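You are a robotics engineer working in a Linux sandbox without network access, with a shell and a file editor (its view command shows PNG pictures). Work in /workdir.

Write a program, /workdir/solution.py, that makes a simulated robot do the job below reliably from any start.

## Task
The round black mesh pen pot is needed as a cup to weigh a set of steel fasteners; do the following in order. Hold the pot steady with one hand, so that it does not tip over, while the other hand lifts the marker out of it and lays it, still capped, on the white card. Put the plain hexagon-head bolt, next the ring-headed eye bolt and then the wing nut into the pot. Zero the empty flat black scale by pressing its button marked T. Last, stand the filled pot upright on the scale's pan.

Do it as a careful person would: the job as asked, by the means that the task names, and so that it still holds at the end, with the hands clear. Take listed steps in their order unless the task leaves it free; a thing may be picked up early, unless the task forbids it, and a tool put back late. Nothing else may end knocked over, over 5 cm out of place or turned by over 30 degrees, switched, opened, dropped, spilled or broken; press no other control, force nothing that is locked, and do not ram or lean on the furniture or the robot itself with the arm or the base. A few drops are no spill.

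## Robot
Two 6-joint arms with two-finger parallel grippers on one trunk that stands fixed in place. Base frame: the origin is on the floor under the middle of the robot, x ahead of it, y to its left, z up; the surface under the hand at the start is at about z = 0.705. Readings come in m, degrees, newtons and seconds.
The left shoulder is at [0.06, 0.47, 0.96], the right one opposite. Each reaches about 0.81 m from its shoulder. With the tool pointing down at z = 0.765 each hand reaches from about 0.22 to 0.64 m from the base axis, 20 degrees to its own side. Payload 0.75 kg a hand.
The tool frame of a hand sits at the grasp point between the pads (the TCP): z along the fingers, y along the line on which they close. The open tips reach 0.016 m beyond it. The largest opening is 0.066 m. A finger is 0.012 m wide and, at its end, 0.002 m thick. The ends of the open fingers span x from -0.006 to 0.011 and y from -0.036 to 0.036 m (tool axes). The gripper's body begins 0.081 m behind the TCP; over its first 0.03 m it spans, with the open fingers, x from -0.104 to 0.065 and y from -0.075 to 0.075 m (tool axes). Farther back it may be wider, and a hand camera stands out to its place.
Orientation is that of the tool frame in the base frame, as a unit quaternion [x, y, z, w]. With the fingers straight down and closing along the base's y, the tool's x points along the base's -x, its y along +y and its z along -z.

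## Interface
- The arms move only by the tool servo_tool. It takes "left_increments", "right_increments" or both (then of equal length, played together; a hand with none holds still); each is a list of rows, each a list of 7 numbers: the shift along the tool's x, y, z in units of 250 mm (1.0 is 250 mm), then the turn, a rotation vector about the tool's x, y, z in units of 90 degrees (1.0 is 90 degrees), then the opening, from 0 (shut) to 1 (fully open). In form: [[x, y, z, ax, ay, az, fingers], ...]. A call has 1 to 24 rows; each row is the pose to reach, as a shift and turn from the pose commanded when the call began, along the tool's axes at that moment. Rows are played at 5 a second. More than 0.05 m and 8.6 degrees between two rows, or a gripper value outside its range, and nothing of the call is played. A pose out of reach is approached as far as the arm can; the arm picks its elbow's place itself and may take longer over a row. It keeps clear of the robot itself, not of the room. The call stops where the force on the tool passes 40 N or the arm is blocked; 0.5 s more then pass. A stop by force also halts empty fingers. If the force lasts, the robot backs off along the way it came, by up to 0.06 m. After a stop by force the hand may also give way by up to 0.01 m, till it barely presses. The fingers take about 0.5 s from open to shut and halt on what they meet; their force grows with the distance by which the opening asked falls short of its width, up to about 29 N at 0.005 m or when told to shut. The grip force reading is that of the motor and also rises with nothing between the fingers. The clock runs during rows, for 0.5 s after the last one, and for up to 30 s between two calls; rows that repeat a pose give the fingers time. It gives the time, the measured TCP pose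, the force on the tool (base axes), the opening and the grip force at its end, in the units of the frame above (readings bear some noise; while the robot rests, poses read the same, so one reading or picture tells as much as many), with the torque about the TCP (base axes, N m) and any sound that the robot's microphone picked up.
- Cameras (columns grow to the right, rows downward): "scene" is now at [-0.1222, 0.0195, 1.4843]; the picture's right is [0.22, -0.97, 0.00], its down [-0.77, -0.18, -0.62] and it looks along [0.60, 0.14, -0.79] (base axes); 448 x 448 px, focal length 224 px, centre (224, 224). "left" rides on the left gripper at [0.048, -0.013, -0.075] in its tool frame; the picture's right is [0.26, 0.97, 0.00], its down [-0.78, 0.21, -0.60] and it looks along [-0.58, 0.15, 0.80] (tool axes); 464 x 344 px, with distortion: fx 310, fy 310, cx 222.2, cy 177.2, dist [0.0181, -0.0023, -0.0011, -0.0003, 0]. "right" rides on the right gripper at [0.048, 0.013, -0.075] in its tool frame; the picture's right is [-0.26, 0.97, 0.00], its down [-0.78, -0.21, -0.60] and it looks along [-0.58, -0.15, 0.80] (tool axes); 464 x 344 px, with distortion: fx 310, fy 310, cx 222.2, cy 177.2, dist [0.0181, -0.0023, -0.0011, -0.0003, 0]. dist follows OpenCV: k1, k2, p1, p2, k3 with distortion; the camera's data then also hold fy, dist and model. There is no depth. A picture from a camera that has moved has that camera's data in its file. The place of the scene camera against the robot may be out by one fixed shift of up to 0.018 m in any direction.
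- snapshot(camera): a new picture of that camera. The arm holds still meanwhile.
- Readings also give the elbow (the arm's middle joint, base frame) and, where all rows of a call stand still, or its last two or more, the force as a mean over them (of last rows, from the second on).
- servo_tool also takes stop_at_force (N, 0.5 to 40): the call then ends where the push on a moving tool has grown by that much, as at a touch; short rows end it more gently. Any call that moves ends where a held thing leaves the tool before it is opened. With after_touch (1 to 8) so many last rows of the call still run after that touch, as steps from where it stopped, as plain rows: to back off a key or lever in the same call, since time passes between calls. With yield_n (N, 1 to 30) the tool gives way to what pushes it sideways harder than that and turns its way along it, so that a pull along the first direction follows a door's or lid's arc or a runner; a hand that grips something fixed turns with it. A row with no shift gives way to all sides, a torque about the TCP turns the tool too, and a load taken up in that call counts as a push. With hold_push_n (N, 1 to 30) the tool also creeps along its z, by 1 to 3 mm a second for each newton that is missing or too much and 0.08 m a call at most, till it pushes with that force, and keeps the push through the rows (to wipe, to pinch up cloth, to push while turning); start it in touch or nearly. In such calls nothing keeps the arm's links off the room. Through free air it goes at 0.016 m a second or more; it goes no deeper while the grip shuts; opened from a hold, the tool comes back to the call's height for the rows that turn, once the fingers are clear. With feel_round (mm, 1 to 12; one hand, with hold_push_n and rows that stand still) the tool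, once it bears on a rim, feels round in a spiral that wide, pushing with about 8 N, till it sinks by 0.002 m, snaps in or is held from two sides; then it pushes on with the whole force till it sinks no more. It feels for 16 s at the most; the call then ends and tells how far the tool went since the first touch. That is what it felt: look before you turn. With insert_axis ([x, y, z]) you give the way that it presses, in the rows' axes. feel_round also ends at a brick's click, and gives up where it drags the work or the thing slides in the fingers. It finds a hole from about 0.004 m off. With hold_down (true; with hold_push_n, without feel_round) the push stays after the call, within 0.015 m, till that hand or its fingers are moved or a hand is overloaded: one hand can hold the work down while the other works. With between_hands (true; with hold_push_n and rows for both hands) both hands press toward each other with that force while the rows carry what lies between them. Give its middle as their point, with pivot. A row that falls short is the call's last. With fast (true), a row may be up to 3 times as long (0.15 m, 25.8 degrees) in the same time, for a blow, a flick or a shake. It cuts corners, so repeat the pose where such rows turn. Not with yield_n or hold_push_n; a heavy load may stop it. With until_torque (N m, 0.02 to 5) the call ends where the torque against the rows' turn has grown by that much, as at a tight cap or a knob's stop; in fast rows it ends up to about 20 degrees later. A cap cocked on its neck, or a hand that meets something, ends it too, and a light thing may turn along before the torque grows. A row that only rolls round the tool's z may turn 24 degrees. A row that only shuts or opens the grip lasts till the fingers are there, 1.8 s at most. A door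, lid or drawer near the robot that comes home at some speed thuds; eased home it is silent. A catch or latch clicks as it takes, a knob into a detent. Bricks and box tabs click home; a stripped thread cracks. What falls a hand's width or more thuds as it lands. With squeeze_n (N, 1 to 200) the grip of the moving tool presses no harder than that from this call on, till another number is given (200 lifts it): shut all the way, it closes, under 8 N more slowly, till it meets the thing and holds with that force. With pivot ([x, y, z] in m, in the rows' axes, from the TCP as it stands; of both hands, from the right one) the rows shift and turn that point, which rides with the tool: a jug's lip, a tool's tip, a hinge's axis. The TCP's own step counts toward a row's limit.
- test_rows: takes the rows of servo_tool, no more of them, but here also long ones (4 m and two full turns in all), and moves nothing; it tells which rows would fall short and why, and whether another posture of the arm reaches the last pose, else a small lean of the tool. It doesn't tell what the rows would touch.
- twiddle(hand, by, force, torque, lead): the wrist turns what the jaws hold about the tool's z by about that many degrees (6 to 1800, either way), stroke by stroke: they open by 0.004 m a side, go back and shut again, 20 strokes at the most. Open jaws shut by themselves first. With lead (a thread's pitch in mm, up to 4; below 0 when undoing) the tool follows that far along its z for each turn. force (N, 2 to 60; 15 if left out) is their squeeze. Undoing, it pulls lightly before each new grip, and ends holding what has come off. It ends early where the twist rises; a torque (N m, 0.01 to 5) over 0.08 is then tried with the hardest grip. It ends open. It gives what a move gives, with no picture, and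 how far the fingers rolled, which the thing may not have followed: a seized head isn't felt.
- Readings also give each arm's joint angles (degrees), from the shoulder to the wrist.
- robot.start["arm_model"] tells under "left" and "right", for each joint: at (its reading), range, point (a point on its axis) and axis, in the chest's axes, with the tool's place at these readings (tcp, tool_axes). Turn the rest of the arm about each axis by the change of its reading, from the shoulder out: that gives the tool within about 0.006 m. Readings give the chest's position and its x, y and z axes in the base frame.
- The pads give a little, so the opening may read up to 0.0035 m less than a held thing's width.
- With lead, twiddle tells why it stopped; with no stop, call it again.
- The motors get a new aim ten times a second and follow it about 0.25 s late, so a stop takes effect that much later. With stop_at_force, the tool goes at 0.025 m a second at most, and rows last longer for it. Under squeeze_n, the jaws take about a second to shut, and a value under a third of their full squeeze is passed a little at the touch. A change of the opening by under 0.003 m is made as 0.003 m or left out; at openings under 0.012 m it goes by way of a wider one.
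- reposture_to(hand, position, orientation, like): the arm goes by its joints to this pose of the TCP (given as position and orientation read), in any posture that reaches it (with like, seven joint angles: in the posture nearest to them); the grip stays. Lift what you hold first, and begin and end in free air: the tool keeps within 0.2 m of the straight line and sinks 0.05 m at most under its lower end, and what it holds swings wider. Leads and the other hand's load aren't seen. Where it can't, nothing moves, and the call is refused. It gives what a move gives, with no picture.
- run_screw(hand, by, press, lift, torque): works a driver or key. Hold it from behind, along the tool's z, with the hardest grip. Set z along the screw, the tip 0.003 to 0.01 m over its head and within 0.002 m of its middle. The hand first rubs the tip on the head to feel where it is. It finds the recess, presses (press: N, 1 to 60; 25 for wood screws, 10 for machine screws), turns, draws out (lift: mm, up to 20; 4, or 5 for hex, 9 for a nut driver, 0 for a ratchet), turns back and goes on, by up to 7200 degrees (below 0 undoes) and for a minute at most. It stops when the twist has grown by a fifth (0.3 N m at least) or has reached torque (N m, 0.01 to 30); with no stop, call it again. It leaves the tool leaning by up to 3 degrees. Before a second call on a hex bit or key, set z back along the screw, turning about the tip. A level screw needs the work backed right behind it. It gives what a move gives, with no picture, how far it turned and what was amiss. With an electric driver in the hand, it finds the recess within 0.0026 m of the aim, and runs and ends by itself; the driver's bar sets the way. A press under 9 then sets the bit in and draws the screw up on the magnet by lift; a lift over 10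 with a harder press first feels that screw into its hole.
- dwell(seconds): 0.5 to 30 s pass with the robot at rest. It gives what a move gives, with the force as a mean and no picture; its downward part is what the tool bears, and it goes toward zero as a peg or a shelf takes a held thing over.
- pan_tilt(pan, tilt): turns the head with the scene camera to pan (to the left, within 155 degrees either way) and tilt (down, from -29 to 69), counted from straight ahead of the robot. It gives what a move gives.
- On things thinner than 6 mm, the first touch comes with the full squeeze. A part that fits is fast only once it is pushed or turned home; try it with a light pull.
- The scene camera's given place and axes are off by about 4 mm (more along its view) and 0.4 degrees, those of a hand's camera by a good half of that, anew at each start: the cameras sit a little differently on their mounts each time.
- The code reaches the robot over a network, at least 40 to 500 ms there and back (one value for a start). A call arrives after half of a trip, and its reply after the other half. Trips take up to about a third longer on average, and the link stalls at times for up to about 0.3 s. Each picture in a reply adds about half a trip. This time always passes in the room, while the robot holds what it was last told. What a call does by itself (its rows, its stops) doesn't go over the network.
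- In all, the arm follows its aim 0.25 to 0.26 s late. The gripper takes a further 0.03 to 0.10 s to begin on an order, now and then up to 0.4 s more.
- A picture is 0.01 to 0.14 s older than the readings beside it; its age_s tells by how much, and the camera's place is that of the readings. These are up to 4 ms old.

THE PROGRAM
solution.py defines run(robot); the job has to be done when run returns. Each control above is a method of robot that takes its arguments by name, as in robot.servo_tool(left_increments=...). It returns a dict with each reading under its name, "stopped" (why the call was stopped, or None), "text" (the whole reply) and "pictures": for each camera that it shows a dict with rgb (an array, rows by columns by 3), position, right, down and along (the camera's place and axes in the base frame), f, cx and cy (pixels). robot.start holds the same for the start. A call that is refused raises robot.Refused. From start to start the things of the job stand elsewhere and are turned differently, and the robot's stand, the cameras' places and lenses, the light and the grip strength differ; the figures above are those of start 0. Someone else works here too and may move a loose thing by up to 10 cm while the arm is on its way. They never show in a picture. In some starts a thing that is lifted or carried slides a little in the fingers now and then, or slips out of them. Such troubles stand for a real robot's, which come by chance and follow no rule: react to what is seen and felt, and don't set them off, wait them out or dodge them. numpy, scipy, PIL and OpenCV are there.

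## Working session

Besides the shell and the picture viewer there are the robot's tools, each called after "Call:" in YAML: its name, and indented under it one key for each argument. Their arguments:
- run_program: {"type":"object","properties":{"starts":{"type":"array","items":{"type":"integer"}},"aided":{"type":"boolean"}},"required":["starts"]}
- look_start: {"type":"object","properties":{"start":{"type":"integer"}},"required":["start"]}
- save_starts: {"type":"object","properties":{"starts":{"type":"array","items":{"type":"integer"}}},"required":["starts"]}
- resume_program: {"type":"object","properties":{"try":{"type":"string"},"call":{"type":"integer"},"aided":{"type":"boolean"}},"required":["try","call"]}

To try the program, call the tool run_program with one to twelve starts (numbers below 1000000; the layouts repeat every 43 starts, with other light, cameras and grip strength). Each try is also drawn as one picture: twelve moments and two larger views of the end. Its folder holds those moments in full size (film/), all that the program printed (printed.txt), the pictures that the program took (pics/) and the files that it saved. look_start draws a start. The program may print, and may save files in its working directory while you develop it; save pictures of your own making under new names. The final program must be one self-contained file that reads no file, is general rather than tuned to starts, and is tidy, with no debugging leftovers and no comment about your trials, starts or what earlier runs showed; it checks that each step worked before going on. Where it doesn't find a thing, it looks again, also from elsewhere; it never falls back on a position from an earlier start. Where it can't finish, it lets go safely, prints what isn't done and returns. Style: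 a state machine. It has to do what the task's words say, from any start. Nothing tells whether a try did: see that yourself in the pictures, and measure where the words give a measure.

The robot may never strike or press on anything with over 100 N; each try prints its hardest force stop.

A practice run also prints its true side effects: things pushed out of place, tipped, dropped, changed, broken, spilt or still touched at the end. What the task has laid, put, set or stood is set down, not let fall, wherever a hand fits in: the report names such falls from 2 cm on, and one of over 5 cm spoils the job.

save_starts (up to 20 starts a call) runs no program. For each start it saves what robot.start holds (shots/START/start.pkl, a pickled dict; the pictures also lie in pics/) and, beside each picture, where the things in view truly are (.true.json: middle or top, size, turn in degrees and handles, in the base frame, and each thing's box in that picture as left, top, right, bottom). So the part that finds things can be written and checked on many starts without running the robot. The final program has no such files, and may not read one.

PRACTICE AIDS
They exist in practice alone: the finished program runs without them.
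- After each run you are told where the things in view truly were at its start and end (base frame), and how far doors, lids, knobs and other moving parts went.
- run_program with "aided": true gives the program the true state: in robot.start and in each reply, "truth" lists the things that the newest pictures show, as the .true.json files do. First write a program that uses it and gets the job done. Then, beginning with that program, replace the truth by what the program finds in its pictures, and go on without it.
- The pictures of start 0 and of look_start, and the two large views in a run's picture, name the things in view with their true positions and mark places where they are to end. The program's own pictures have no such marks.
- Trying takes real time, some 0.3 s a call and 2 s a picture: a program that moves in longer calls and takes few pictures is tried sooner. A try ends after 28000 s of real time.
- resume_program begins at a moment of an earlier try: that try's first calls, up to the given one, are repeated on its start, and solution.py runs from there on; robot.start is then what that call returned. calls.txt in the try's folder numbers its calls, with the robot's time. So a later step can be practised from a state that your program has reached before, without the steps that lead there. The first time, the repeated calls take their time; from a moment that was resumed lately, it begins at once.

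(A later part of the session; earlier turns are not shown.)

```bash
cd /workdir && cat parts/p3* parts/p4a* parts/p4b* parts/p5a*
```

```text
# ---------------------------------------------------------------------------------------------
# Calibration
# ---------------------------------------------------------------------------------------------

class FingerMarks:
    """Where a hand's camera sees the edges of its own open fingers; this ties it to the tool."""

    def __init__(self, views):
        self.view = views[0]
        lightest = cv2.GaussianBlur(np.percentile([view.shade for view in views], 80, axis=0), (0, 0), 0.8)
        slope = [cv2.Sobel(lightest, -1, *order) / 8 for order in ((1, 0), (0, 1))]
        edges = np.repeat(np.vstack([FINGER_EDGES, FINGER_EDGES * (1, -1, 1)]), 8, axis=0)
        tangents = edges[:, 1] - edges[:, 0]
        points = edges[:, 0] + np.resize(np.linspace(0, 1, 8), len(edges))[:, None] * tangents
        errors = np.zeros(12)
        for reach in (22, 10, 4):
            _, found, pixels, across = find_edges(self.view, points, unit(tangents), unit(edges[:, 2]), reach,
                                                  self.mount(errors), slope)
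            self.points, self.pixels, self.across = points[found], pixels[found], across[found]
            errors[6:9] = least_squares(lambda x: np.r_[self.misses(np.r_[np.zeros(6), x, np.zeros(3)]), x / 0.005],
                                        errors[6:9], loss="cauchy", f_scale=reach / 4, x_scale=0.001).x

    def mount(self, errors):
        return self.view.mount[0] + errors[6:9], self.view.mount[1] @ spin(errors[9:])

    def misses(self, errors):
        return dot(self.view.project(self.points, self.mount(errors)) - self.pixels, self.across)


def calibrate(cameras, sightings, finger_marks):
    """Find the errors of arms and cameras, and the things' places, that best explain all sightings.

    Sets the cameras' errors. Gives the things and the sightings that agree with them.
    """
    firsts = {}
    for sighting in sorted(sightings, key=lambda s: not s.shows_display):
        firsts.setdefault(sighting.thing.name, sighting.thing)
    spread = np.r_[np.concatenate([camera.spread for camera in cameras.values()]), [0.1, 0.1, 1.0] * len(firsts)]

    def unpack(x):
        errors, moves = np.split(x * spread, [12 * len(cameras)])
        return (dict(zip(cameras, errors.reshape(-1, 12))),
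                {name: Thing(name, first.p[:2] + move[:2], first.yaw + move[2])
                 for (name, first), move in zip(firsts.items(), moves.reshape(-1, 3))})

    def misses(sighting, errors, things):
        thing, view = things[sighting.thing.name], sighting.view
        yaw = thing.yaw + np.pi * round((sighting.thing.yaw - firsts[thing.name].yaw) / np.pi)
        points = place(thing.p, turn(2, yaw), sighting.points)
        return dot(view.project(points, view.pose(errors[view.camera.name])) - sighting.pixels, sighting.across)

    def residuals(x):
        errors, things = unpack(x)
        groups = [misses(s, errors, things) for s in sightings]
        groups += [2 * marks.misses(errors[side]) for side, marks in finger_marks.items()]
        return np.concatenate([group / (0.7 * np.sqrt(max(len(group), 6) / 6)) for group in groups] + [x])

    x = np.zeros(len(spread))
    for softness in (4.0, 1.0, 0.5):
        x = least_squares(residuals, x, loss="cauchy", f_scale=softness, max_nfev=12, ftol=1e-4).x
        limit = 10 * softness
        sightings = [s for s in sightings if np.sqrt(np.mean(misses(s, *unpack(x)) ** 2)) < limit]
    errors, things = unpack(x)
    for name, camera in cameras.items():
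        camera.errors = errors[name]
    return {s.thing.name: things[s.thing.name] for s in sightings}, sightings

# ---------------------------------------------------------------------------------------------
# Small things that lie on the table, found by their silhouettes
# ---------------------------------------------------------------------------------------------

def rod(a, b, radius, sides=8):
    """Corners of a round bar from a to b."""
    frame = tool_frame(np.subtract(b, a), np.array([0.0, 0.6, 0.8]))
    circle = ring(radius, 0.0, sides)[0] @ frame.T
    return np.vstack([circle + a, circle + b])


def wing(sign):
    edge = np.array([(0.005, 0.002), (0.012, 0.006), (0.019, 0.013), (0.018, 0.018), (0.014, 0.019), (0.005, 0.009)])
    return np.array([(sign * x, y, z) for x, z in edge for y in (-0.0015, 0.0015)])


EYE = ring(0.012, 0.004, 10)[0] + (-0.0265, 0, 0)
# Each shape is a list of convex solids; x runs from a bolt's head to its tip.
SHAPES = {
    "bolt": [rod((-0.029, 0, 0.0085), (-0.022, 0, 0.0085), 0.009), rod((-0.022, 0, 0.008), (0.029, 0, 0.005), 0.005)],
    "eye bolt": [rod(a, b, 0.004, 6) for a, b in zip(EYE, np.roll(EYE, 1, 0))]
                + [rod((-0.013, 0, 0.004), (0.0425, 0, 0.004), 0.004)],
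    "wing nut": [rod((0, 0, 0), (0, 0, 0.009), 0.0065), wing(-1), wing(1)],
    "marker": [rod((x, 0, MARKER_RADIUS), (x + MARKER_LENGTH / 4, 0, MARKER_RADIUS), MARKER_RADIUS)
               for x in MARKER_LENGTH * np.arange(-2, 2) / 4],
}
FASTENERS = ("bolt", "eye bolt", "wing nut")
SHAPE_LEVEL = 0.006


def silhouette(name, yaw, slant, cell):
    """A shape as seen along a slanting ray, on the level SHAPE_LEVEL, in cells around its middle."""
    half = int((np.abs(np.vstack(SHAPES[name])).max() + 0.014 * np.linalg.norm(slant)) / cell) + 3
    image = np.zeros((4 * half + 2,) * 2, np.uint8)
    for solid in SHAPES[name]:
        points = solid @ turn(2, yaw).T
        cells = (points[:, :2] + (points[:, 2:] - SHAPE_LEVEL) * slant) / cell + half
        cv2.fillConvexPoly(image, cv2.convexHull(np.round(16 * cells[:, ::-1] + 4).astype(np.int32)), 255, shift=3)
    return cv2.resize(image, None, fx=0.5, fy=0.5, interpolation=cv2.INTER_AREA).astype(np.float32) / 255


class Oddness:
    """How far each cell of a picture's plan view differs from the bare table round it, from 0 to 1.

    Steel is lighter, darker and bluer than the table. Pixels marked hidden show other known things.
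    """

    def __init__(self, view, grid, hidden):
        self.grid, self.eye = grid, view.pose()[0]
        logs = np.log(cv2.GaussianBlur(view.rgb.astype(np.float32), (0, 0), 0.5) + 8)
        layers = [45 * logs.mean(2), 200 * (logs[..., 2] - logs[..., 0]) + 128, 200 * view.shade, 255 * hidden]
        top, valid = view.plan(np.dstack(layers).astype(np.float32), grid, TABLE + SHAPE_LEVEL)
        usual = cv2.medianBlur(np.clip(top[..., :3] + 0.5, 0, 255).astype(np.uint8), 31)
        light = (top[..., 0] - usual[..., 0]) / 45
        blue = (cv2.GaussianBlur(top[..., 1], (0, 0), 0.8) - usual[..., 1]) / 200
        dark = cv2.morphologyEx((top[..., 2] < 115).astype(np.uint8), cv2.MORPH_OPEN, disc(7))
        self.valid = valid & (cv2.dilate(dark, disc(4)) == 0) & (top[..., 3] < 1) & (usual[..., 2] > 125)
        self.odd = np.clip(np.hypot(light / 0.2, np.maximum(blue, 0) / 0.06) - 0.4, 0, 1) * self.valid
        self.glints = (blue > 0.025) & (top[..., 2] > 150) & self.valid

    def slant(self, xy):
        return (xy - self.eye[:2]) / (self.eye[2] - TABLE)

    def match(self, name, turns, chosen, least_shown=0.8):
        """The place and turn in which a shape best covers the chosen odd cells; its score is the overlap."""
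        rows, columns = np.nonzero(chosen)
        low = np.maximum((rows.min() - 20, columns.min() - 20), 0)
        part = np.s_[low[0]:rows.max() + 20, low[1]:columns.max() + 20]
        odd, valid = (self.odd * chosen)[part].astype(np.float32), self.valid[part].astype(np.float32)
        slant = self.slant(self.grid.at((rows.mean(), columns.mean())))

        def fit(yaw):
            shape = silhouette(name, yaw, slant, self.grid.cell)
            common, shown = (cv2.filter2D(image, -1, shape, borderType=cv2.BORDER_CONSTANT) for image in (odd, valid))
            overlap = 2 * common / (odd.sum() + np.maximum(shown, least_shown * shape.sum()))
            i = np.unravel_index(overlap.argmax(), overlap.shape)
            return Thing(name, self.grid.at(low + i), yaw, overlap[i])

        rough = max(map(fit, turns), key=lambda thing: thing.score)
        return max(map(fit, rough.yaw + np.arange(-8, 9, 2) * DEG), key=lambda thing: thing.score)

    def blobs(self):
        """Patches of odd cells that have a fastener's size and glint."""
        patches = cv2.dilate((cv2.GaussianBlur(self.odd, (0, 0), 1.2) > 0.6).astype(np.uint8), disc(3))
        count, labels, stats, middles = cv2.connectedComponentsWithStats(patches)
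        for label in range(1, count):
            if (200 < stats[label, 4] < 2600 and stats[label, 2:4].max() < 115
                    and np.linalg.norm(self.slant(self.grid.at(middles[label][::-1]))) < 1.2
                    and self.glints[labels == label].sum() >= 6):
                yield labels == label

    def fasteners(self):
        found = []
        for blob in self.blobs():
            around = (cv2.dilate(blob.astype(np.uint8), disc(8)) > 0) & ~blob
            bare = (self.valid & (self.odd < 0.3))[around].mean()
            if bare > 0.5:
                found.append(max((self.match(name, np.arange(0, 360, 12) * DEG, blob) for name in FASTENERS),
                                 key=lambda thing: thing.score))
                found[-1].whole = self.valid[blob].all() and bare > 0.7
        return found

    def follow(self, fastener):
        """The best match for a fastener near its known place; None if that place is out of sight."""
        shape = silhouette(fastener.name, fastener.yaw, self.slant(fastener.p[:2]), self.grid.cell)
        shift = np.round((fastener.p[:2] - self.grid.low) / self.grid.cell - len(shape) // 2)
        cells = cv2.warpAffine(shape, np.c_[np.eye(2), shift[::-1]], self.grid.shape[::-1]) > 0.5
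        if self.valid[cells].mean() < 0.5:
            return None
        return self.match(fastener.name, [fastener.yaw], cv2.dilate(cells.astype(np.uint8), disc(10)) > 0, 0.5)

# ---------------------------------------------------------------------------------------------
# The marker, found by its dark silhouette
# ---------------------------------------------------------------------------------------------

class Marker:
    """The marker's upper (or any) end, and the direction from its other end toward that one."""

    def __init__(self, top, axis, score):
        self.top, self.axis, self.score = top, axis, score

    def point(self, depth):
        return self.top - np.multiply.outer(depth, self.axis)

    @property
    def middle(self):
        return self.point(MARKER_LENGTH / 2)

    def moved(self, shift):
        return Marker(self.top + shift, self.axis, self.score)

    def corners(self):
        return np.vstack([rod(*self.point(MARKER_LENGTH * np.array([k, k + 1]) / 4), MARKER_RADIUS) for k in range(4)])

    def obstacle(self):
        return capsule(self.point(0.004), self.point(MARKER_LENGTH - 0.004), MARKER_RADIUS + 0.001)


# The marker's edges: depth from the cap's end, angle round it from the camera's side, and the way
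# to the bright side (outward, along the axis). They are its flanks, its end and its stripes.
MARKER_EDGES = np.array(
    [(depth, angle, 1, 0) for depth in np.r_[3:41:5, 72:106:5] / 1000 for angle in (-90, 90)]
    + [(0, angle, 1, 1) for angle in np.linspace(105, 255, 6)]
    + [(depth, angle, 0, way) for depth, way in ((0.043, -1), (0.0665, 1), (0.110, -1)) for angle in (-45, -15, 15, 45)])


def marker_contrast(views, tops, axes, step):
    """For each supposed marker, the contrast summed along its visible edges, and their length."""
    depth, angle, out, along = MARKER_EDGES.T[..., None]
    total, length = 0, 0
    for view in views:
        pose = view.pose()
        side = np.cross(axes, unit(pose[0] - tops))
        radial = (np.cos(angle * DEG) * np.cross(unit(side), axes)[:, None] + np.sin(angle * DEG) * unit(side)[:, None])
        radial[dot(axes, pose[0] - tops) < 0] *= np.where(depth == 0, -1, 1)
        points = tops[:, None] - depth * axes[:, None] + MARKER_RADIUS * radial
        ray, bright = unit(points - pose[0]), out * radial + along * axes[:, None]
        bright = unit(bright - ray * dot(bright, ray)[..., None])
        outside, inside = (view.project(points + sign * step * bright, pose) for sign in (1, -1))
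        shade = cv2.GaussianBlur(view.shade, (0, 0), 0.4 * step / view.pixel_size(tops[0]))
        light, dark = sample(shade, outside), sample(shade, inside)
        weight = view.clear(outside) * view.clear(inside) * np.where(along.T == 0, np.linalg.norm(side, axis=1)[:, None], 1)
        total = total + (np.clip((light - dark) / (dark + 0.1), -0.2, 0.45) * weight).sum(1)
        length = length + weight.sum(1)
    return total, length


def best_marker(views, poses, trials, spread):
    """The best of the trial values for poses(), improved by a search that narrows step by step."""
    def ranked(trials, step):
        total, length = marker_contrast(views, *poses(trials), step)
        return trials[np.argsort(0.05 * length - total)]

    random = np.random.default_rng(0)
    best = ranked(trials, 0.004)[:8]
    for share, step in ((1.0, 0.003), (0.6, 0.0025), (0.4, 0.002), (0.2, 0.002)):
        best = ranked(np.repeat(best, 40, 0) + share * np.multiply(spread, random.normal(size=(40 * len(best), len(spread)))), step)[:8]
    tops, axes = poses(best[:1])
    total, length = marker_contrast(views, tops, axes, 0.0025)
    return Marker(tops[0], axes[0], total[0] / max(length[0], 20))


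def marker_in_pot(views, pot):
    """The marker as it stands on the pot's floor and leans on its rim."""
    def poses(x):
        foot = np.c_[x[:, :2], np.full(len(x), POT_FLOOR + 0.004)]
        foot[:, :2] *= np.minimum(1, 0.029 / np.maximum(np.linalg.norm(x[:, :2], axis=1), 1e-6))[:, None]
        axis = unit(np.clip(x[:, 3:], 0.022, 0.029) * heading(x[:, 2]) + POT_HEIGHT * UP - foot)
        return pot.p + foot + MARKER_LENGTH * axis, axis

    span = np.linspace(-0.024, 0.024, 7)
    trials = np.stack(choices(span, span, np.arange(0, 360, 6) * DEG, [0.025]), -1)
    return best_marker(views, poses, trials, (0.004, 0.004, 4 * DEG, 0.0015))


def marker_lying(view, near=None):
    """The marker as it lies on the table or the card."""
    def poses(x):
        axis = heading(x[:, 2])
        return np.c_[x[:, :2], np.full(len(x), TABLE + 0.01)] + MARKER_LENGTH / 2 * axis, axis

    trials = [(*guess.p[:2], guess.yaw + half) for guess in outline_guesses(view, "marker", near, 4) for half in (0, np.pi)]
    marker = best_marker([view], poses, np.array(trials), (0.003, 0.003, 2 * DEG))
    return Thing("marker", marker.middle, np.arctan2(marker.axis[1], marker.axis[0]), marker.score)

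# ---------------------------------------------------------------------------------------------
# What is known of the table
# ---------------------------------------------------------------------------------------------

class Clutter:
    """Other things on the table: all space that stands on it and was never seen against bare table."""

    def __init__(self):
        self.grid = Grid(np.subtract(WORK_AREA[0], 0.05), np.add(WORK_AREA[1], 0.05), 0.01)
        self.cells = np.stack([self.grid.points(TABLE + 0.005 + 0.01 * k) for k in range(12)], 2)
        self.seen, self.bare = np.zeros((2, *self.cells.shape[:3]), int)
        self.field = np.ones(self.seen.shape)

    def carve(self, view):
        smooth = cv2.medianBlur(view.rgb, 5)
        bare = (smooth / np.percentile(smooth[~view.blind], 75, axis=0)).min(2) > 0.5
        pixels = view.project(self.cells)
        seen = view.clear(pixels)
        self.seen += seen
        self.bare += seen & (sample(bare.astype(np.float32), pixels) > 0.5)

    def settle(self, known):
        """Work out the distances, leaving out the space in and near the known obstacles."""
        unclear = self.bare < np.where(self.seen > 4, 2, 1)
        unclear[gap(self.cells[:, :, :1, None], known)[..., 0] < 0.02] = False
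        unclear[..., 0] = cv2.morphologyEx(unclear[..., 0].astype(np.uint8), cv2.MORPH_OPEN, np.ones((3, 3)))
        solid = np.pad(np.cumprod(unclear, axis=2), ((1, 1), (1, 1), (0, 6)))
        self.field = 0.01 * (distance_transform_edt(solid == 0) - 0.5)[1:-1, 1:-1]

    def __call__(self, points):
        index = np.moveaxis((points - self.cells[0, 0, 0]) / 0.01, -1, 0)
        return map_coordinates(self.field, index, order=1, mode="nearest")


TALLEST = 0.14   # how high the table counts as taken before it has been surveyed
SURE = 0.7       # the score from which a fastener that is all in sight is taken for what it looks like


class Bench:
    """The latest places of the things, the clues to the fasteners, and what has not been seen yet."""

    def __init__(self):
        self.things = {}       # what stands or lies on the table, by name
        self.marker = None     # the marker while it stands in the pot
        self.clues = []
        self.potted = []
        self.clutter = Clutter()
        self.grid = Grid(*WORK_AREA, 0.02)
        self.unseen = np.ones(self.grid.shape)

    def obstacle(self, name):
        thing = self.things[name]
        if name == "pot":
            return tube(thing.p, -1.0, POT_RADIUS, POT_HEIGHT)
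        half = {"scale": (*SCALE_HALF, SCALE_HEIGHT), "card": (*CARD_HALF, CARD_HEIGHT)}.get(name)
        half = half or np.abs(np.vstack(SHAPES[name])).max(0)
        return box(thing.p, thing.axes, np.negative(half), half)

    def obstacles(self, without=()):
        if not self.things:
            return [lambda points: points[..., 2] - TABLE - TALLEST]
        found = [self.obstacle(name) for name in self.things if name not in ("card", *without)]
        return found + ([self.marker.obstacle()] if self.marker and "marker" not in without else [])

    def hidden(self, view):
        """The pixels in which known things could be taken for a fastener."""
        solids = [self.marker.corners()] if self.marker else []
        if marker := self.things.get("marker"):
            solids.append(place(marker.p, marker.axes, np.vstack(SHAPES["marker"])))
        if pot := self.things.get("pot"):
            solids.append(rod(pot.p, pot.p + POT_HEIGHT * UP, POT_RADIUS + 0.002, 16))
        if scale := self.things.get("scale"):
            corners = np.stack(choices((-1, 1), (-1, 1), (0, 1)), -1) * (*SCALE_HALF, BUTTON_HEIGHT)
            solids.append(place(scale.p, scale.axes, corners))
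        if card := self.things.get("card"):
            corners = place(card.p, card.axes, np.stack(choices((-1, 1), (-1, 1), 0), -1) * (*CARD_HALF, 0) * 0.93)
            solids += [rod(corner, corner + CARD_HEIGHT * UP, 0.014) for corner in corners]
        return view.cover(solids, 3)

    def take_in(self, view):
        """Learn what a picture tells of clutter and fasteners. Gives the fasteners that it shows for sure."""
        self.clutter.carve(view)
        self.clutter.settle([self.obstacle(name) for name in ("pot", "scale") if name in self.things])
        if view.camera.name not in SIDES:
            return {}
        hidden, eye = self.hidden(view), view.pose()[0]
        cells = self.grid.points(TABLE)
        pixels = view.project(cells[..., None, :] + ring(0.03, 0.0, 6)[0])
        shown = (view.clear(pixels) & (sample(hidden.astype(np.float32), pixels) == 0)).all(-1)
        self.unseen[shown & (unit(eye - cells)[..., 2] > 0.68)] *= 0.1
        found = sorted(Oddness(view, Grid(*WORK_AREA, 0.001), hidden).fasteners(), key=lambda thing: thing.score)
        self.clues += found
        sure = {thing.name: thing for thing in found if thing.whole and thing.score >= SURE}
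        self.things.update({name: thing for name, thing in sure.items() if name not in self.potted})
        return sure

    def clue(self, name, visited):
        """The likeliest place of a fastener by what has been seen; it is given only once."""
        others = [self.things[other] for other in FASTENERS if other != name and other in self.things]
        clues = [c for c in self.clues if c.score > 0.45 and all(c.shift_from(other) > 0.03 for other in others)
                 and sum(np.linalg.norm(c.p - place) < 0.03 for place in visited) < 1 + 2 * (c.name == name)]
        clue = self.things.get(name) or max(clues, key=lambda c: c.score + 0.2 * (c.name == name), default=None)
        if clue:
            self.forget(clue, name)
        return clue

    def forget(self, thing, name):
        self.things.pop(name, None)
        self.clues = [clue for clue in self.clues if clue.shift_from(thing) > 0.03]

    def doubt(self, centre, radius):
        """The table round this place has to be seen anew."""
        self.unseen[np.linalg.norm(self.grid.points(TABLE)[..., :2] - centre[:2], axis=-1) < radius] = 1.0

    def next_to_search(self, centre, radius):
        """The middle of the part of the table that is likeliest to show something new."""
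        cells = self.grid.points(TABLE)
        near = np.exp(-(np.linalg.norm(cells[..., :2] - centre[:2], axis=-1) / radius) ** 2 / 2)
        free = np.where(self.clutter(cells + 0.005 * UP) > 0, 1.0, 0.2)
        usable = (shoulder_distances(cells).min(0) < 0.76) & (cells[..., 0] > DECK_FRONT + 0.02)
        weights = gaussian_filter(self.unseen * near * free * usable, 2.0)
        best = np.unravel_index(weights.argmax(), weights.shape)
        self.unseen[np.linalg.norm(cells - cells[best], axis=-1) < 0.07] *= 0.4
        return cells[best]

    def places_for_pot(self, count=4):
        """Free places on the table, well apart from each other, that both hands reach best."""
        cells = self.grid.points(TABLE).reshape(-1, 3)
        small = [self.obstacle(name) for name in self.things if name in FASTENERS]
        large = [self.obstacle(name) for name in self.things if name not in ("pot", *FASTENERS)] + [self.clutter]
        room = gap(cells[:, None] + 0.005 * UP, large) - POT_RADIUS
        cost = np.where((room > 0.02) & (cells[:, 0] > DECK_FRONT + 0.11), shortfall(room, 0.06), np.inf)
        cost += 12 * shoulder_distances(cells).max(0) + 3 * np.linalg.norm(cells - self.things["pot"].p, axis=-1)
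        if small:
            room = gap(cells[:, None], small) - POT_RADIUS
            cost += np.where(room > 0.03, 6 * shortfall(room, 0.12), np.inf)
        places = []
        while len(places) < count and np.isfinite(cost).any():
            places.append(cells[cost.argmin()])
            cost[np.linalg.norm(cells - places[-1], axis=-1) < 0.05] = np.inf
        return places
```

```bash
cd /workdir && cat parts/p5b* 
```

```text
# ---------------------------------------------------------------------------------------------
# Planning: each plan is the cheapest of many candidate postures that are in reach and clear
# ---------------------------------------------------------------------------------------------

class Setback(Exception):
    """A step did not work; the state machine decides how to go on."""


Plan = namedtuple("Plan", "cost side p R")   # a tool pose for one hand

OPEN_SIGHT = np.array([0.004, 0, 0.02])   # toward where a camera sees best, in tool axes, with the fingers open
FULL_SIGHT = np.array([0.022, 0, 0.02])   # and with something between them
JOINT_WEIGHT = np.array([2, 2, 2, 0.7, 1, 0.5])
NO_LOAD = np.zeros((0, 3))
ABOVE = 0.08 * UP                      # from where a hand comes straight down on its work


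def travel(a, b):
    return np.linalg.norm((a - b) * JOINT_WEIGHT, axis=-1)


class Space:
    """What one arm has to keep clear of. Its fingers, though nothing else, may meet what is `touched`."""

    def __init__(self, side, obstacles, clutter, touched=()):
        self.side, self.obstacles, self.clutter, self.touched = side, list(obstacles), clutter, list(touched)

    def cost(self, p, R, opening, base=0.0, load=NO_LOAD, room=0.025, keep=400):
        """The base cost plus how cramped each pose is; infinite where it is impossible or not among the best."""
        q = inverse(self.side, p, R)
        margin = joint_margin(q)
        cost = np.where(margin > 0, base + 2 * shortfall(margin, 12 * DEG), np.inf)
        order = np.argsort(cost)[:np.isfinite(cost).sum()]
        result = np.full(len(q), np.inf)
        for chosen in np.array_split(order, len(order) // keep + 1) if len(order) else []:
            if result.min() + 1 < cost[chosen[0]]:
                break
            body = arm_gap(self.side, q[chosen], BODY_POINTS, self.obstacles + self.touched)
            fingers = gap(place(p[chosen], R[chosen], np.vstack([finger_points(opening), load])), self.obstacles)
            crowded = self.clutter(place(p[chosen], R[chosen], hand_points(opening))).min(-1)
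            cramp = 8 * shortfall(body, room) + 8 * shortfall(fingers, room / 2) + 3 * shortfall(crowded, 0.025)
            result[chosen] = np.where((body > room / 3) & (fingers > room / 10), cost[chosen] + cramp, np.inf)
        return result

    def best(self, p, R, cost, what):
        if not np.isfinite(cost).any():
            raise Setback(f"the {self.side} hand has no way to {what}")
        i = cost.argmin()
        return Plan(cost[i], self.side, p[i], R[i])


def reach_cost(side, p, R):
    """The cost of a pose in free air, by its joints alone."""
    margin = joint_margin(inverse(side, p, R))
    return np.where(margin > 0, shortfall(margin, 10 * DEG), np.inf)


def look_poses(side, target, distances, leans, sight):
    """Tool poses in which a hand's camera sees the target, and the directions from it to the camera."""
    distance, lean, azimuth, roll = choices(distances, np.multiply(leans, DEG), np.arange(0, 360, 30) * DEG,
                                            np.arange(0, 360, 20) * DEG)
    back = np.cos(lean)[:, None] * UP + np.sin(lean)[:, None] * heading(azimuth)
    R = tool_frame(-back, heading(roll)) @ tool_frame(sight - CAMERA_AT[side], np.eye(3)[1]).T
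    p = target + distance[:, None] * back - R @ CAMERA_AT[side]
    usable = np.isfinite(reach_cost(side, p, R)) & ((lean > 0) | (azimuth == 0))
    return p[usable], R[usable], back[usable]


def parking(side):
    return inverse(side, np.array([0.3, 0.44 * np.sign(SHOULDER[side][1]), 1.05]), tool_frame([0.15, 0, -1], np.eye(3)[1]))


def plan_survey_look(arm, space, target, used):
    """A safe posture for looking at the target that differs most from those already used."""
    p, R, _ = look_poses(arm.side, target, (0.3, 0.38), (0, 20, 35, 45), OPEN_SIGHT)
    q = inverse(arm.side, p, R)
    safe = (arm_gap(arm.side, q, arm.points(), space.obstacles) > 0.04) & (np.abs(q[:, 3]) < 80 * DEG) & (p[:, 0] < 0.6)
    novelty = np.min([travel(q, other) for other in used], 0) if used else 0
    return space.best(p, R, np.where(safe, 0.2 * travel(q, arm.q) - novelty, np.inf), "look")


def plan_look(arm, space, target, radius, distances, screens, shunned=()):
    """A pose from which the camera sees all within radius of the target, past the screening obstacles,
    as steeply as may be and not from the shunned directions."""
    p, R, back = look_poses(arm.side, target, distances, (0, 12, 24, 34, 44), FULL_SIGHT if arm.held else OPEN_SIGHT)
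    if not len(p):
        raise Setback(f"the {arm.side} hand cannot get near enough to look")
    eye, aims = p + R @ CAMERA_AT[arm.side], np.vstack([target, target + ring(radius, 0.0, 4)[0]])
    rays = aims[:, None] + np.linspace(0.04, 1, 17)[:, None] * (eye[:, None] - aims)[:, :, None]
    base = (0.25 * travel(inverse(arm.side, p, R), arm.q) + 6 * (1 - back[:, 2])
            + 4 * np.linalg.norm(eye - target, axis=-1) + 2 * (gap(rays, screens) < 0.008).sum(-1)
            + 0.4 * (space.clutter(rays).min(-1) < 0).sum(-1))
    for direction in shunned:
        base += 6 * shortfall(np.linalg.norm(back - direction, axis=-1), 40 * DEG)
    return space.best(p, R, space.cost(p, R, max(arm.order, arm.width), base, arm.load, room=0.05), "look")


def plan_route(arm, goal, space, wanted=0.035):
    """Postures through which the arm gets to the goal: straight, or raised or drawn in on the way."""
    start, points, obstacles = arm.q, arm.points(), space.obstacles + space.touched
    end_gaps = arm_gap(arm.side, np.array([start, goal]), points, obstacles)
    raised = [np.array([0, -up, bend, 0, 0, 0]) * DEG for up, bend in ((0, 0), (7, 0), (16, 0), (28, 0), (35, 25))]
    best, best_cost = None, np.inf
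    for first, last in sorted(itertools.product(raised, raised), key=lambda pair: np.abs(pair).sum()):
        path = np.array([start, *np.clip([start + first, goal + last], JOINT_LOW, JOINT_HIGH), goal])
        length = travel(path[1:], path[:-1])
        if length.sum() >= best_cost:
            continue
        fine = np.vstack([np.linspace(a, b, 2 + int(n / 0.06)) for a, b, n in zip(path, path[1:], length)])
        p, R = forward(arm.side, fine)
        needed = np.minimum(wanted, np.min(end_gaps + 0.3 * np.linalg.norm(p[:, None] - p[[0, -1]], axis=-1), 1))
        lack = np.max(needed - arm_gap(arm.side, fine, points, obstacles))
        cost = length.sum() + 300 * max(lack - 0.003, 0) + 3 * shortfall(space.clutter(place(p, R, points)).min(), 0.03)
        if lack < 0.02 and cost < best_cost:
            best, best_cost = path[1:], cost
    if best is None:
        raise Setback(f"the {arm.side} arm has no clear way")
    return best


# How each thing that lies on the table is gripped: where along it, its height and thickness there, the
# opening to come with, the best pitch (wrist toward its x), and how far askew the fingers may shut on it.
Grip = namedtuple("Grip", "spot height thickness opening pitch skew")
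GRIPS = {"bolt": Grip(0.012, 0.006, 0.010, 0.028, 30 * DEG, 30 * DEG),
         "eye bolt": Grip(0.020, 0.004, 0.008, 0.026, 33 * DEG, 30 * DEG),
         "wing nut": Grip(0.0, 0.005, 0.012, 0.030, 0.0, 45 * DEG),
         "marker": Grip(0.0, 0.009, 0.018, 0.038, 0.0, 15 * DEG)}
HOVER = 0.035
RELEASE = 0.008   # by how much the fingers open in the pot


def grip_plans(space, thing):
    """The best ways to grip a thing that lies on the table with the fingertips, each with another pitch."""
    grip = GRIPS[thing.name]
    pitch, roll, skew, facing = choices(np.arange(-44, 45, 11) * DEG, np.arange(-36, 37, 6) * DEG,
                                        np.linspace(-grip.skew, grip.skew, 7), (-1, 1))
    along = heading(thing.yaw + skew)
    R = spin(roll[:, None] * along) @ tool_frame(-np.cos(pitch)[:, None] * UP - np.sin(pitch)[:, None] * along,
                                                 facing[:, None] * np.cross(UP, along))
    ends = finger_corners(grip.thickness)[:, 0].reshape(-1, 3) - FINGER_END
    end_height = -place(np.zeros(3), R, ends)[..., 2].min(-1)
    end = thing.point(grip.spot, 0, grip.height)
    p = end + ((end_height - grip.height) / R[:, 2, 2])[:, None] * R[..., 2] - R @ FINGER_END
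    base = (np.abs(pitch - grip.pitch) / (60 * DEG) + (pitch / (42 * DEG)) ** 6 + (skew / grip.skew) ** 2
            + (roll / (grip.thickness * 1800 * DEG)) ** 2 + reach_cost(space.side, p + ABOVE, R))
    cost = space.cost(p, R, grip.opening, base)
    best = [np.where(pitch == value, cost, np.inf).argmin() for value in np.unique(pitch[np.isfinite(cost)])]
    return sorted((Plan(cost[i], space.side, p[i], R[i]) for i in best), key=lambda plan: plan.cost)


def held_points(thing, p, R):
    """Where a fastener's corners are in the tool frame, once the fingers have shut on it and lined it up."""
    along = unit(np.cross(R[:, 1], UP))
    along *= np.sign(along @ heading(thing.yaw))
    spot = (p + R @ FINGER_END - thing.p) @ heading(thing.yaw)
    middle = thing.p + spot * (heading(thing.yaw) - along)
    points = (place(middle, np.stack([along, np.cross(UP, along), UP], -1), np.vstack(SHAPES[thing.name])) - p) @ R
    return points - (0, (points[:, 1].min() + points[:, 1].max()) / 2, 0)


def plan_insertion(space, pot, load, opening):
    """The pose that brings the load deepest into the pot, with the fingers free to open that far."""
    R = pointing_down(*choices(np.arange(0, 360, 20) * DEG, np.arange(1, 66, 9) * DEG,
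                               np.arange(0, 360, 20) * DEG))
    R = R[np.isfinite(reach_cost(space.side, pot.p + POT_HEIGHT * UP, R))]
    middle, points = (load.min(0) + load.max(0)) / 2, np.vstack([load, finger_points(opening)])
    poses = []
    for share in (0.0, 0.4, 0.7, 0.85, 1.0):
        anchor = share * middle + (1 - share) * np.array([0, 0, -0.012])
        around = place(np.zeros(3), R, points - anchor)
        radius = np.linalg.norm(around[..., :2], axis=-1)
        level = np.where(np.abs(radius - POT_RADIUS + 0.002) < 0.0065, POT_HEIGHT + 0.005, 0.03)
        level[:, :len(load)] = 0.025
        height = (level - around[..., 2]).max(1)
        play = POT_INSIDE - radius[:, :len(load)].max(1)
        fall = height + R[:, 2] @ (middle - anchor)
        base = 40 * fall + 5 * shortfall(play, 0.014) + 3 * shortfall(POT_HEIGHT - fall, 0.03)
        poses.append((pot.p + height[:, None] * UP - R @ anchor, R, np.where(play > 0.002, base, np.inf)))
    p, R, base = (np.concatenate(column) for column in zip(*poses))
    base = base + reach_cost(space.side, p + 0.11 * UP, R)
    return space.best(p, R, space.cost(p, R, opening, base, room=0.02), "reach into the pot")


def plan_press(space, scale):
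    yaw, lean, azimuth = choices(np.arange(0, 360, 20) * DEG, np.array([1, 12, 24, 34]) * DEG, np.arange(0, 360, 30) * DEG)
    R = pointing_down(yaw, lean, azimuth)
    p = scale.point(*BUTTON_AT, BUTTON_HEIGHT) + 0.005 * np.sin(lean)[:, None] * UP - R @ FINGER_END
    base = (lean / (15 * DEG)) ** 2 + 0.3 * np.abs(inverse(space.side, p, R)[:, 5]) + reach_cost(space.side, p + ABOVE, R)
    return space.best(p, R, space.cost(p, R, 0.0, base), "reach the button")


PINCH_OPENING = 0.028
POT_LIFT = 0.045


def pinch_poses(space, pot, depth, most_tilt):
    """Poses with one finger in the pot and one outside, their tips that deep; with their costs."""
    bearing, tilt, facing = choices(np.arange(0, 360, 12) * DEG, np.linspace(-most_tilt, most_tilt, 13), (-1, 1))
    outward, onward = heading(bearing), heading(bearing + np.pi / 2)
    R = tool_frame(np.sin(tilt)[:, None] * onward - np.cos(tilt)[:, None] * UP, facing[:, None] * outward)
    # The stretch of the flat finger that meets the round wall is centred on the pinch's bearing.
    z = np.linspace(TIP, -0.04, 57)
    edges = np.vstack([np.c_[np.interp(-z, -FINGER[:, 0], FINGER[:, k]), 0 * z, z] for k in (1, 2)]) - FINGER_END
    edges = place(np.zeros(3), R, edges)
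    ahead = np.where(edges[..., 2] < depth, dot(edges, onward[:, None]), np.nan)
    low, high = np.nanmin(ahead, 1), np.nanmax(ahead, 1)
    radius = (POT_RADIUS + np.sqrt(POT_INSIDE ** 2 - np.minimum((high - low) / 2, 0.03) ** 2)) / 2
    p = (pot.p + radius[:, None] * outward - ((low + high) / 2)[:, None] * onward + (POT_HEIGHT - depth) * UP
         - R @ FINGER_END)
    base = (tilt / (28 * DEG)) ** 2 + reach_cost(space.side, p + ABOVE, R)
    return p, R, space.cost(p, R, PINCH_OPENING, base, keep=1000)


Carry = namedtuple("Carry", "cost pinch setting foot")   # the poses at both ends, and the pot's new place


def plan_carry(space, pot, goal):
    """The best pinch and the pose with which one hand stands the pot at the goal, or very near it."""
    p, R, cost = pinch_poses(space, pot, 0.022, 48 * DEG)
    space.best(p, R, cost, "pinch the pot")
    p, R, cost = (values[np.isfinite(cost)] for values in (p, R, cost))
    yaw, nearer = choices(np.arange(-75, 76, 15) * DEG, (0.0, 0.015))
    feet = goal + nearer[:, None] * unit((SHOULDER[space.side] - goal) * (1, 1, 0))

    def carried(share, lift):
        swivel = turn(2, share * yaw)
        return pot.p + share * (feet - pot.p) + lift * UP + apply(swivel, (p - pot.p)[:, None]), swivel @ R[:, None]

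    base = (yaw / (60 * DEG)) ** 2 + 30 * nearer + reach_cost(space.side, *carried(1, 0))
    base += sum(reach_cost(space.side, *carried(share, 0.06)) for share in (0.33, 0.66, 1))
    rows, way = np.arange(len(p)), base.argmin(1)
    end_p, end_R = (values[rows, way] for values in carried(1, 0))
    cost = space.cost(end_p, end_R, PINCH_OPENING, cost + base[rows, way], keep=1000)
    setting, i = space.best(end_p, end_R, cost, "carry the pot there"), cost.argmin()
    return Carry(cost[i], Plan(cost[i], space.side, p[i], R[i]), setting, feet[way[i]])


MARKER_OPENING = 0.042
MARKER_PAD = np.array([0.003, 0.0, 0.009])   # where the marker's axis crosses the pads
MARKER_HOLD = 0.016                          # and how far that is from the cap's end


def marker_lift(marker):
    """The move that takes the marker out of the pot: steeper than its axis, so that it leaves the rim."""
    return 0.125 * unit(marker.axis + 0.6 * UP)


def held_marker(marker, p, R):
    """Where the marker's corners are in the tool frame, once the fingers have shut on its cap and lined it up."""
    axis = unit(marker.axis @ R * (1, 0, 1))
    return Marker((marker.point(MARKER_HOLD) - p) @ R * (1, 0, 1) + MARKER_HOLD * axis, axis, marker.score).corners()


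def laying_poses(space, card, load):
    """Poses that lay the marker, whose corners in the tool frame are the load, on the card; with costs."""
    middle = load.mean(0)
    axis = np.linalg.svd(load - middle, full_matrices=False)[2][0]
    skew, half, roll = choices(np.arange(-45, 46, 15) * DEG, (0, np.pi), np.arange(-36, 37, 12) * DEG)
    along = heading(card.yaw + skew + half)
    R = spin(roll[:, None] * along) @ tool_frame(along, UP) @ tool_frame(axis, -UP).T
    p = card.p + (CARD_HEIGHT + MARKER_RADIUS) * UP - R @ middle
    base = (skew / (22 * DEG)) ** 2 + (roll / (22 * DEG)) ** 2 + reach_cost(space.side, p + ABOVE, R)
    return p, R, space.cost(p, R, 0.036, base)


Takings = namedtuple("Takings", "side cost p R")   # rows of poses: before the grip, grip, half up, up, card


def plan_takings(space, table_space, marker, card):
    """Ways to take the marker by its cap and lay it on the card."""
    angle, bearing, facing = choices(np.arange(45, 96, 10) * DEG, np.arange(0, 360, 12) * DEG, (-1, 1))
    aside = heading(bearing) @ tool_frame(marker.axis, np.eye(3)[1]).T
    z = -np.cos(angle)[:, None] * marker.axis - np.sin(angle)[:, None] * aside
    R = tool_frame(z, facing[:, None] * np.cross(marker.axis, aside))
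    p, lift = marker.point(MARKER_HOLD) - R @ MARKER_PAD, marker_lift(marker)
    path = np.stack([p - 0.05 * z + 0.015 * UP, p, p + lift / 2, p + lift], 1)
    base = ((angle - 75 * DEG) / (35 * DEG)) ** 2 + 1.5 * (1 + z[:, 2])
    cost = space.cost(p, R, MARKER_OPENING, base + reach_cost(space.side, path, R[:, None]).sum(1), keep=1000)
    options, layings = [], {}
    for i in np.argsort(cost)[:min(np.isfinite(cost).sum(), 60)]:
        if (angle[i], facing[i]) not in layings:
            layings[angle[i], facing[i]] = laying_poses(table_space, card, (marker.corners() - p[i]) @ R[i])
        lay_p, lay_R, lay_cost = layings[angle[i], facing[i]]
        other_way = dot(lay_R[..., 0], lay_R[lay_cost.argmin(), :, 0]) < 0
        for k in {lay_cost.argmin(), np.where(other_way, lay_cost, np.inf).argmin()}:
            if np.isfinite(lay_cost[k]):
                options.append((cost[i] + lay_cost[k], np.vstack([path[i], lay_p[k]]), [R[i]] * 4 + [lay_R[k]]))
    if not options:
        raise Setback(f"the {space.side} hand has no way to take the marker to the card")
    return Takings(space.side, *map(np.array, zip(*options)))


def costs_beside(takings, holder, below=np.inf):
    """The costs of the takings next to the arm that holds the pot; those not below the limit are left out."""
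    hopeful, cost = takings.cost < below, np.full(len(takings.cost), np.inf)
    if hopeful.any():
        q = inverse(takings.side, takings.p[hopeful], takings.R[hopeful])
        room = arm_gap(takings.side, q, hand_points(MARKER_OPENING), holder).min(1)
        cost[hopeful] = np.where(room > 0.01, takings.cost[hopeful] + 10 * shortfall(room, 0.035), np.inf)
    return cost


def plan_hold(space, pot, marker, takings):
    """The pinch that steadies the pot and leaves the most room for the marker and the hand that takes it."""
    p, R, cost = pinch_poses(space, pot, 0.015, 60 * DEG)
    rising = [marker.moved(share * marker_lift(marker)).obstacle() for share in (0, 0.3, 0.6, 1)]
    cost = cost + 8 * shortfall(gap(place(p, R, hand_points(0.01)), rising), 0.025)
    total = np.full(len(p), np.inf)
    for i in np.argsort(cost)[:np.isfinite(cost).sum()]:
        holder = arm_obstacles(space.side, inverse(space.side, p[i], R[i]), 0.01)
        total[i] = cost[i] + costs_beside(takings, holder, total.min() - cost[i]).min()
    return space.best(p, R, total, "hold the pot beside the other hand")


def cheapest(planner, options):
    """The cheapest of the plans that the planner makes for the options."""
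    plans, trouble = [], Setback("there is nothing to choose from")
    for option in options:
        try:
            plans.append(planner(option))
        except Setback as setback:
            trouble = setback
    if not plans:
        raise trouble
    return min(plans, key=lambda plan: plan.cost)
```

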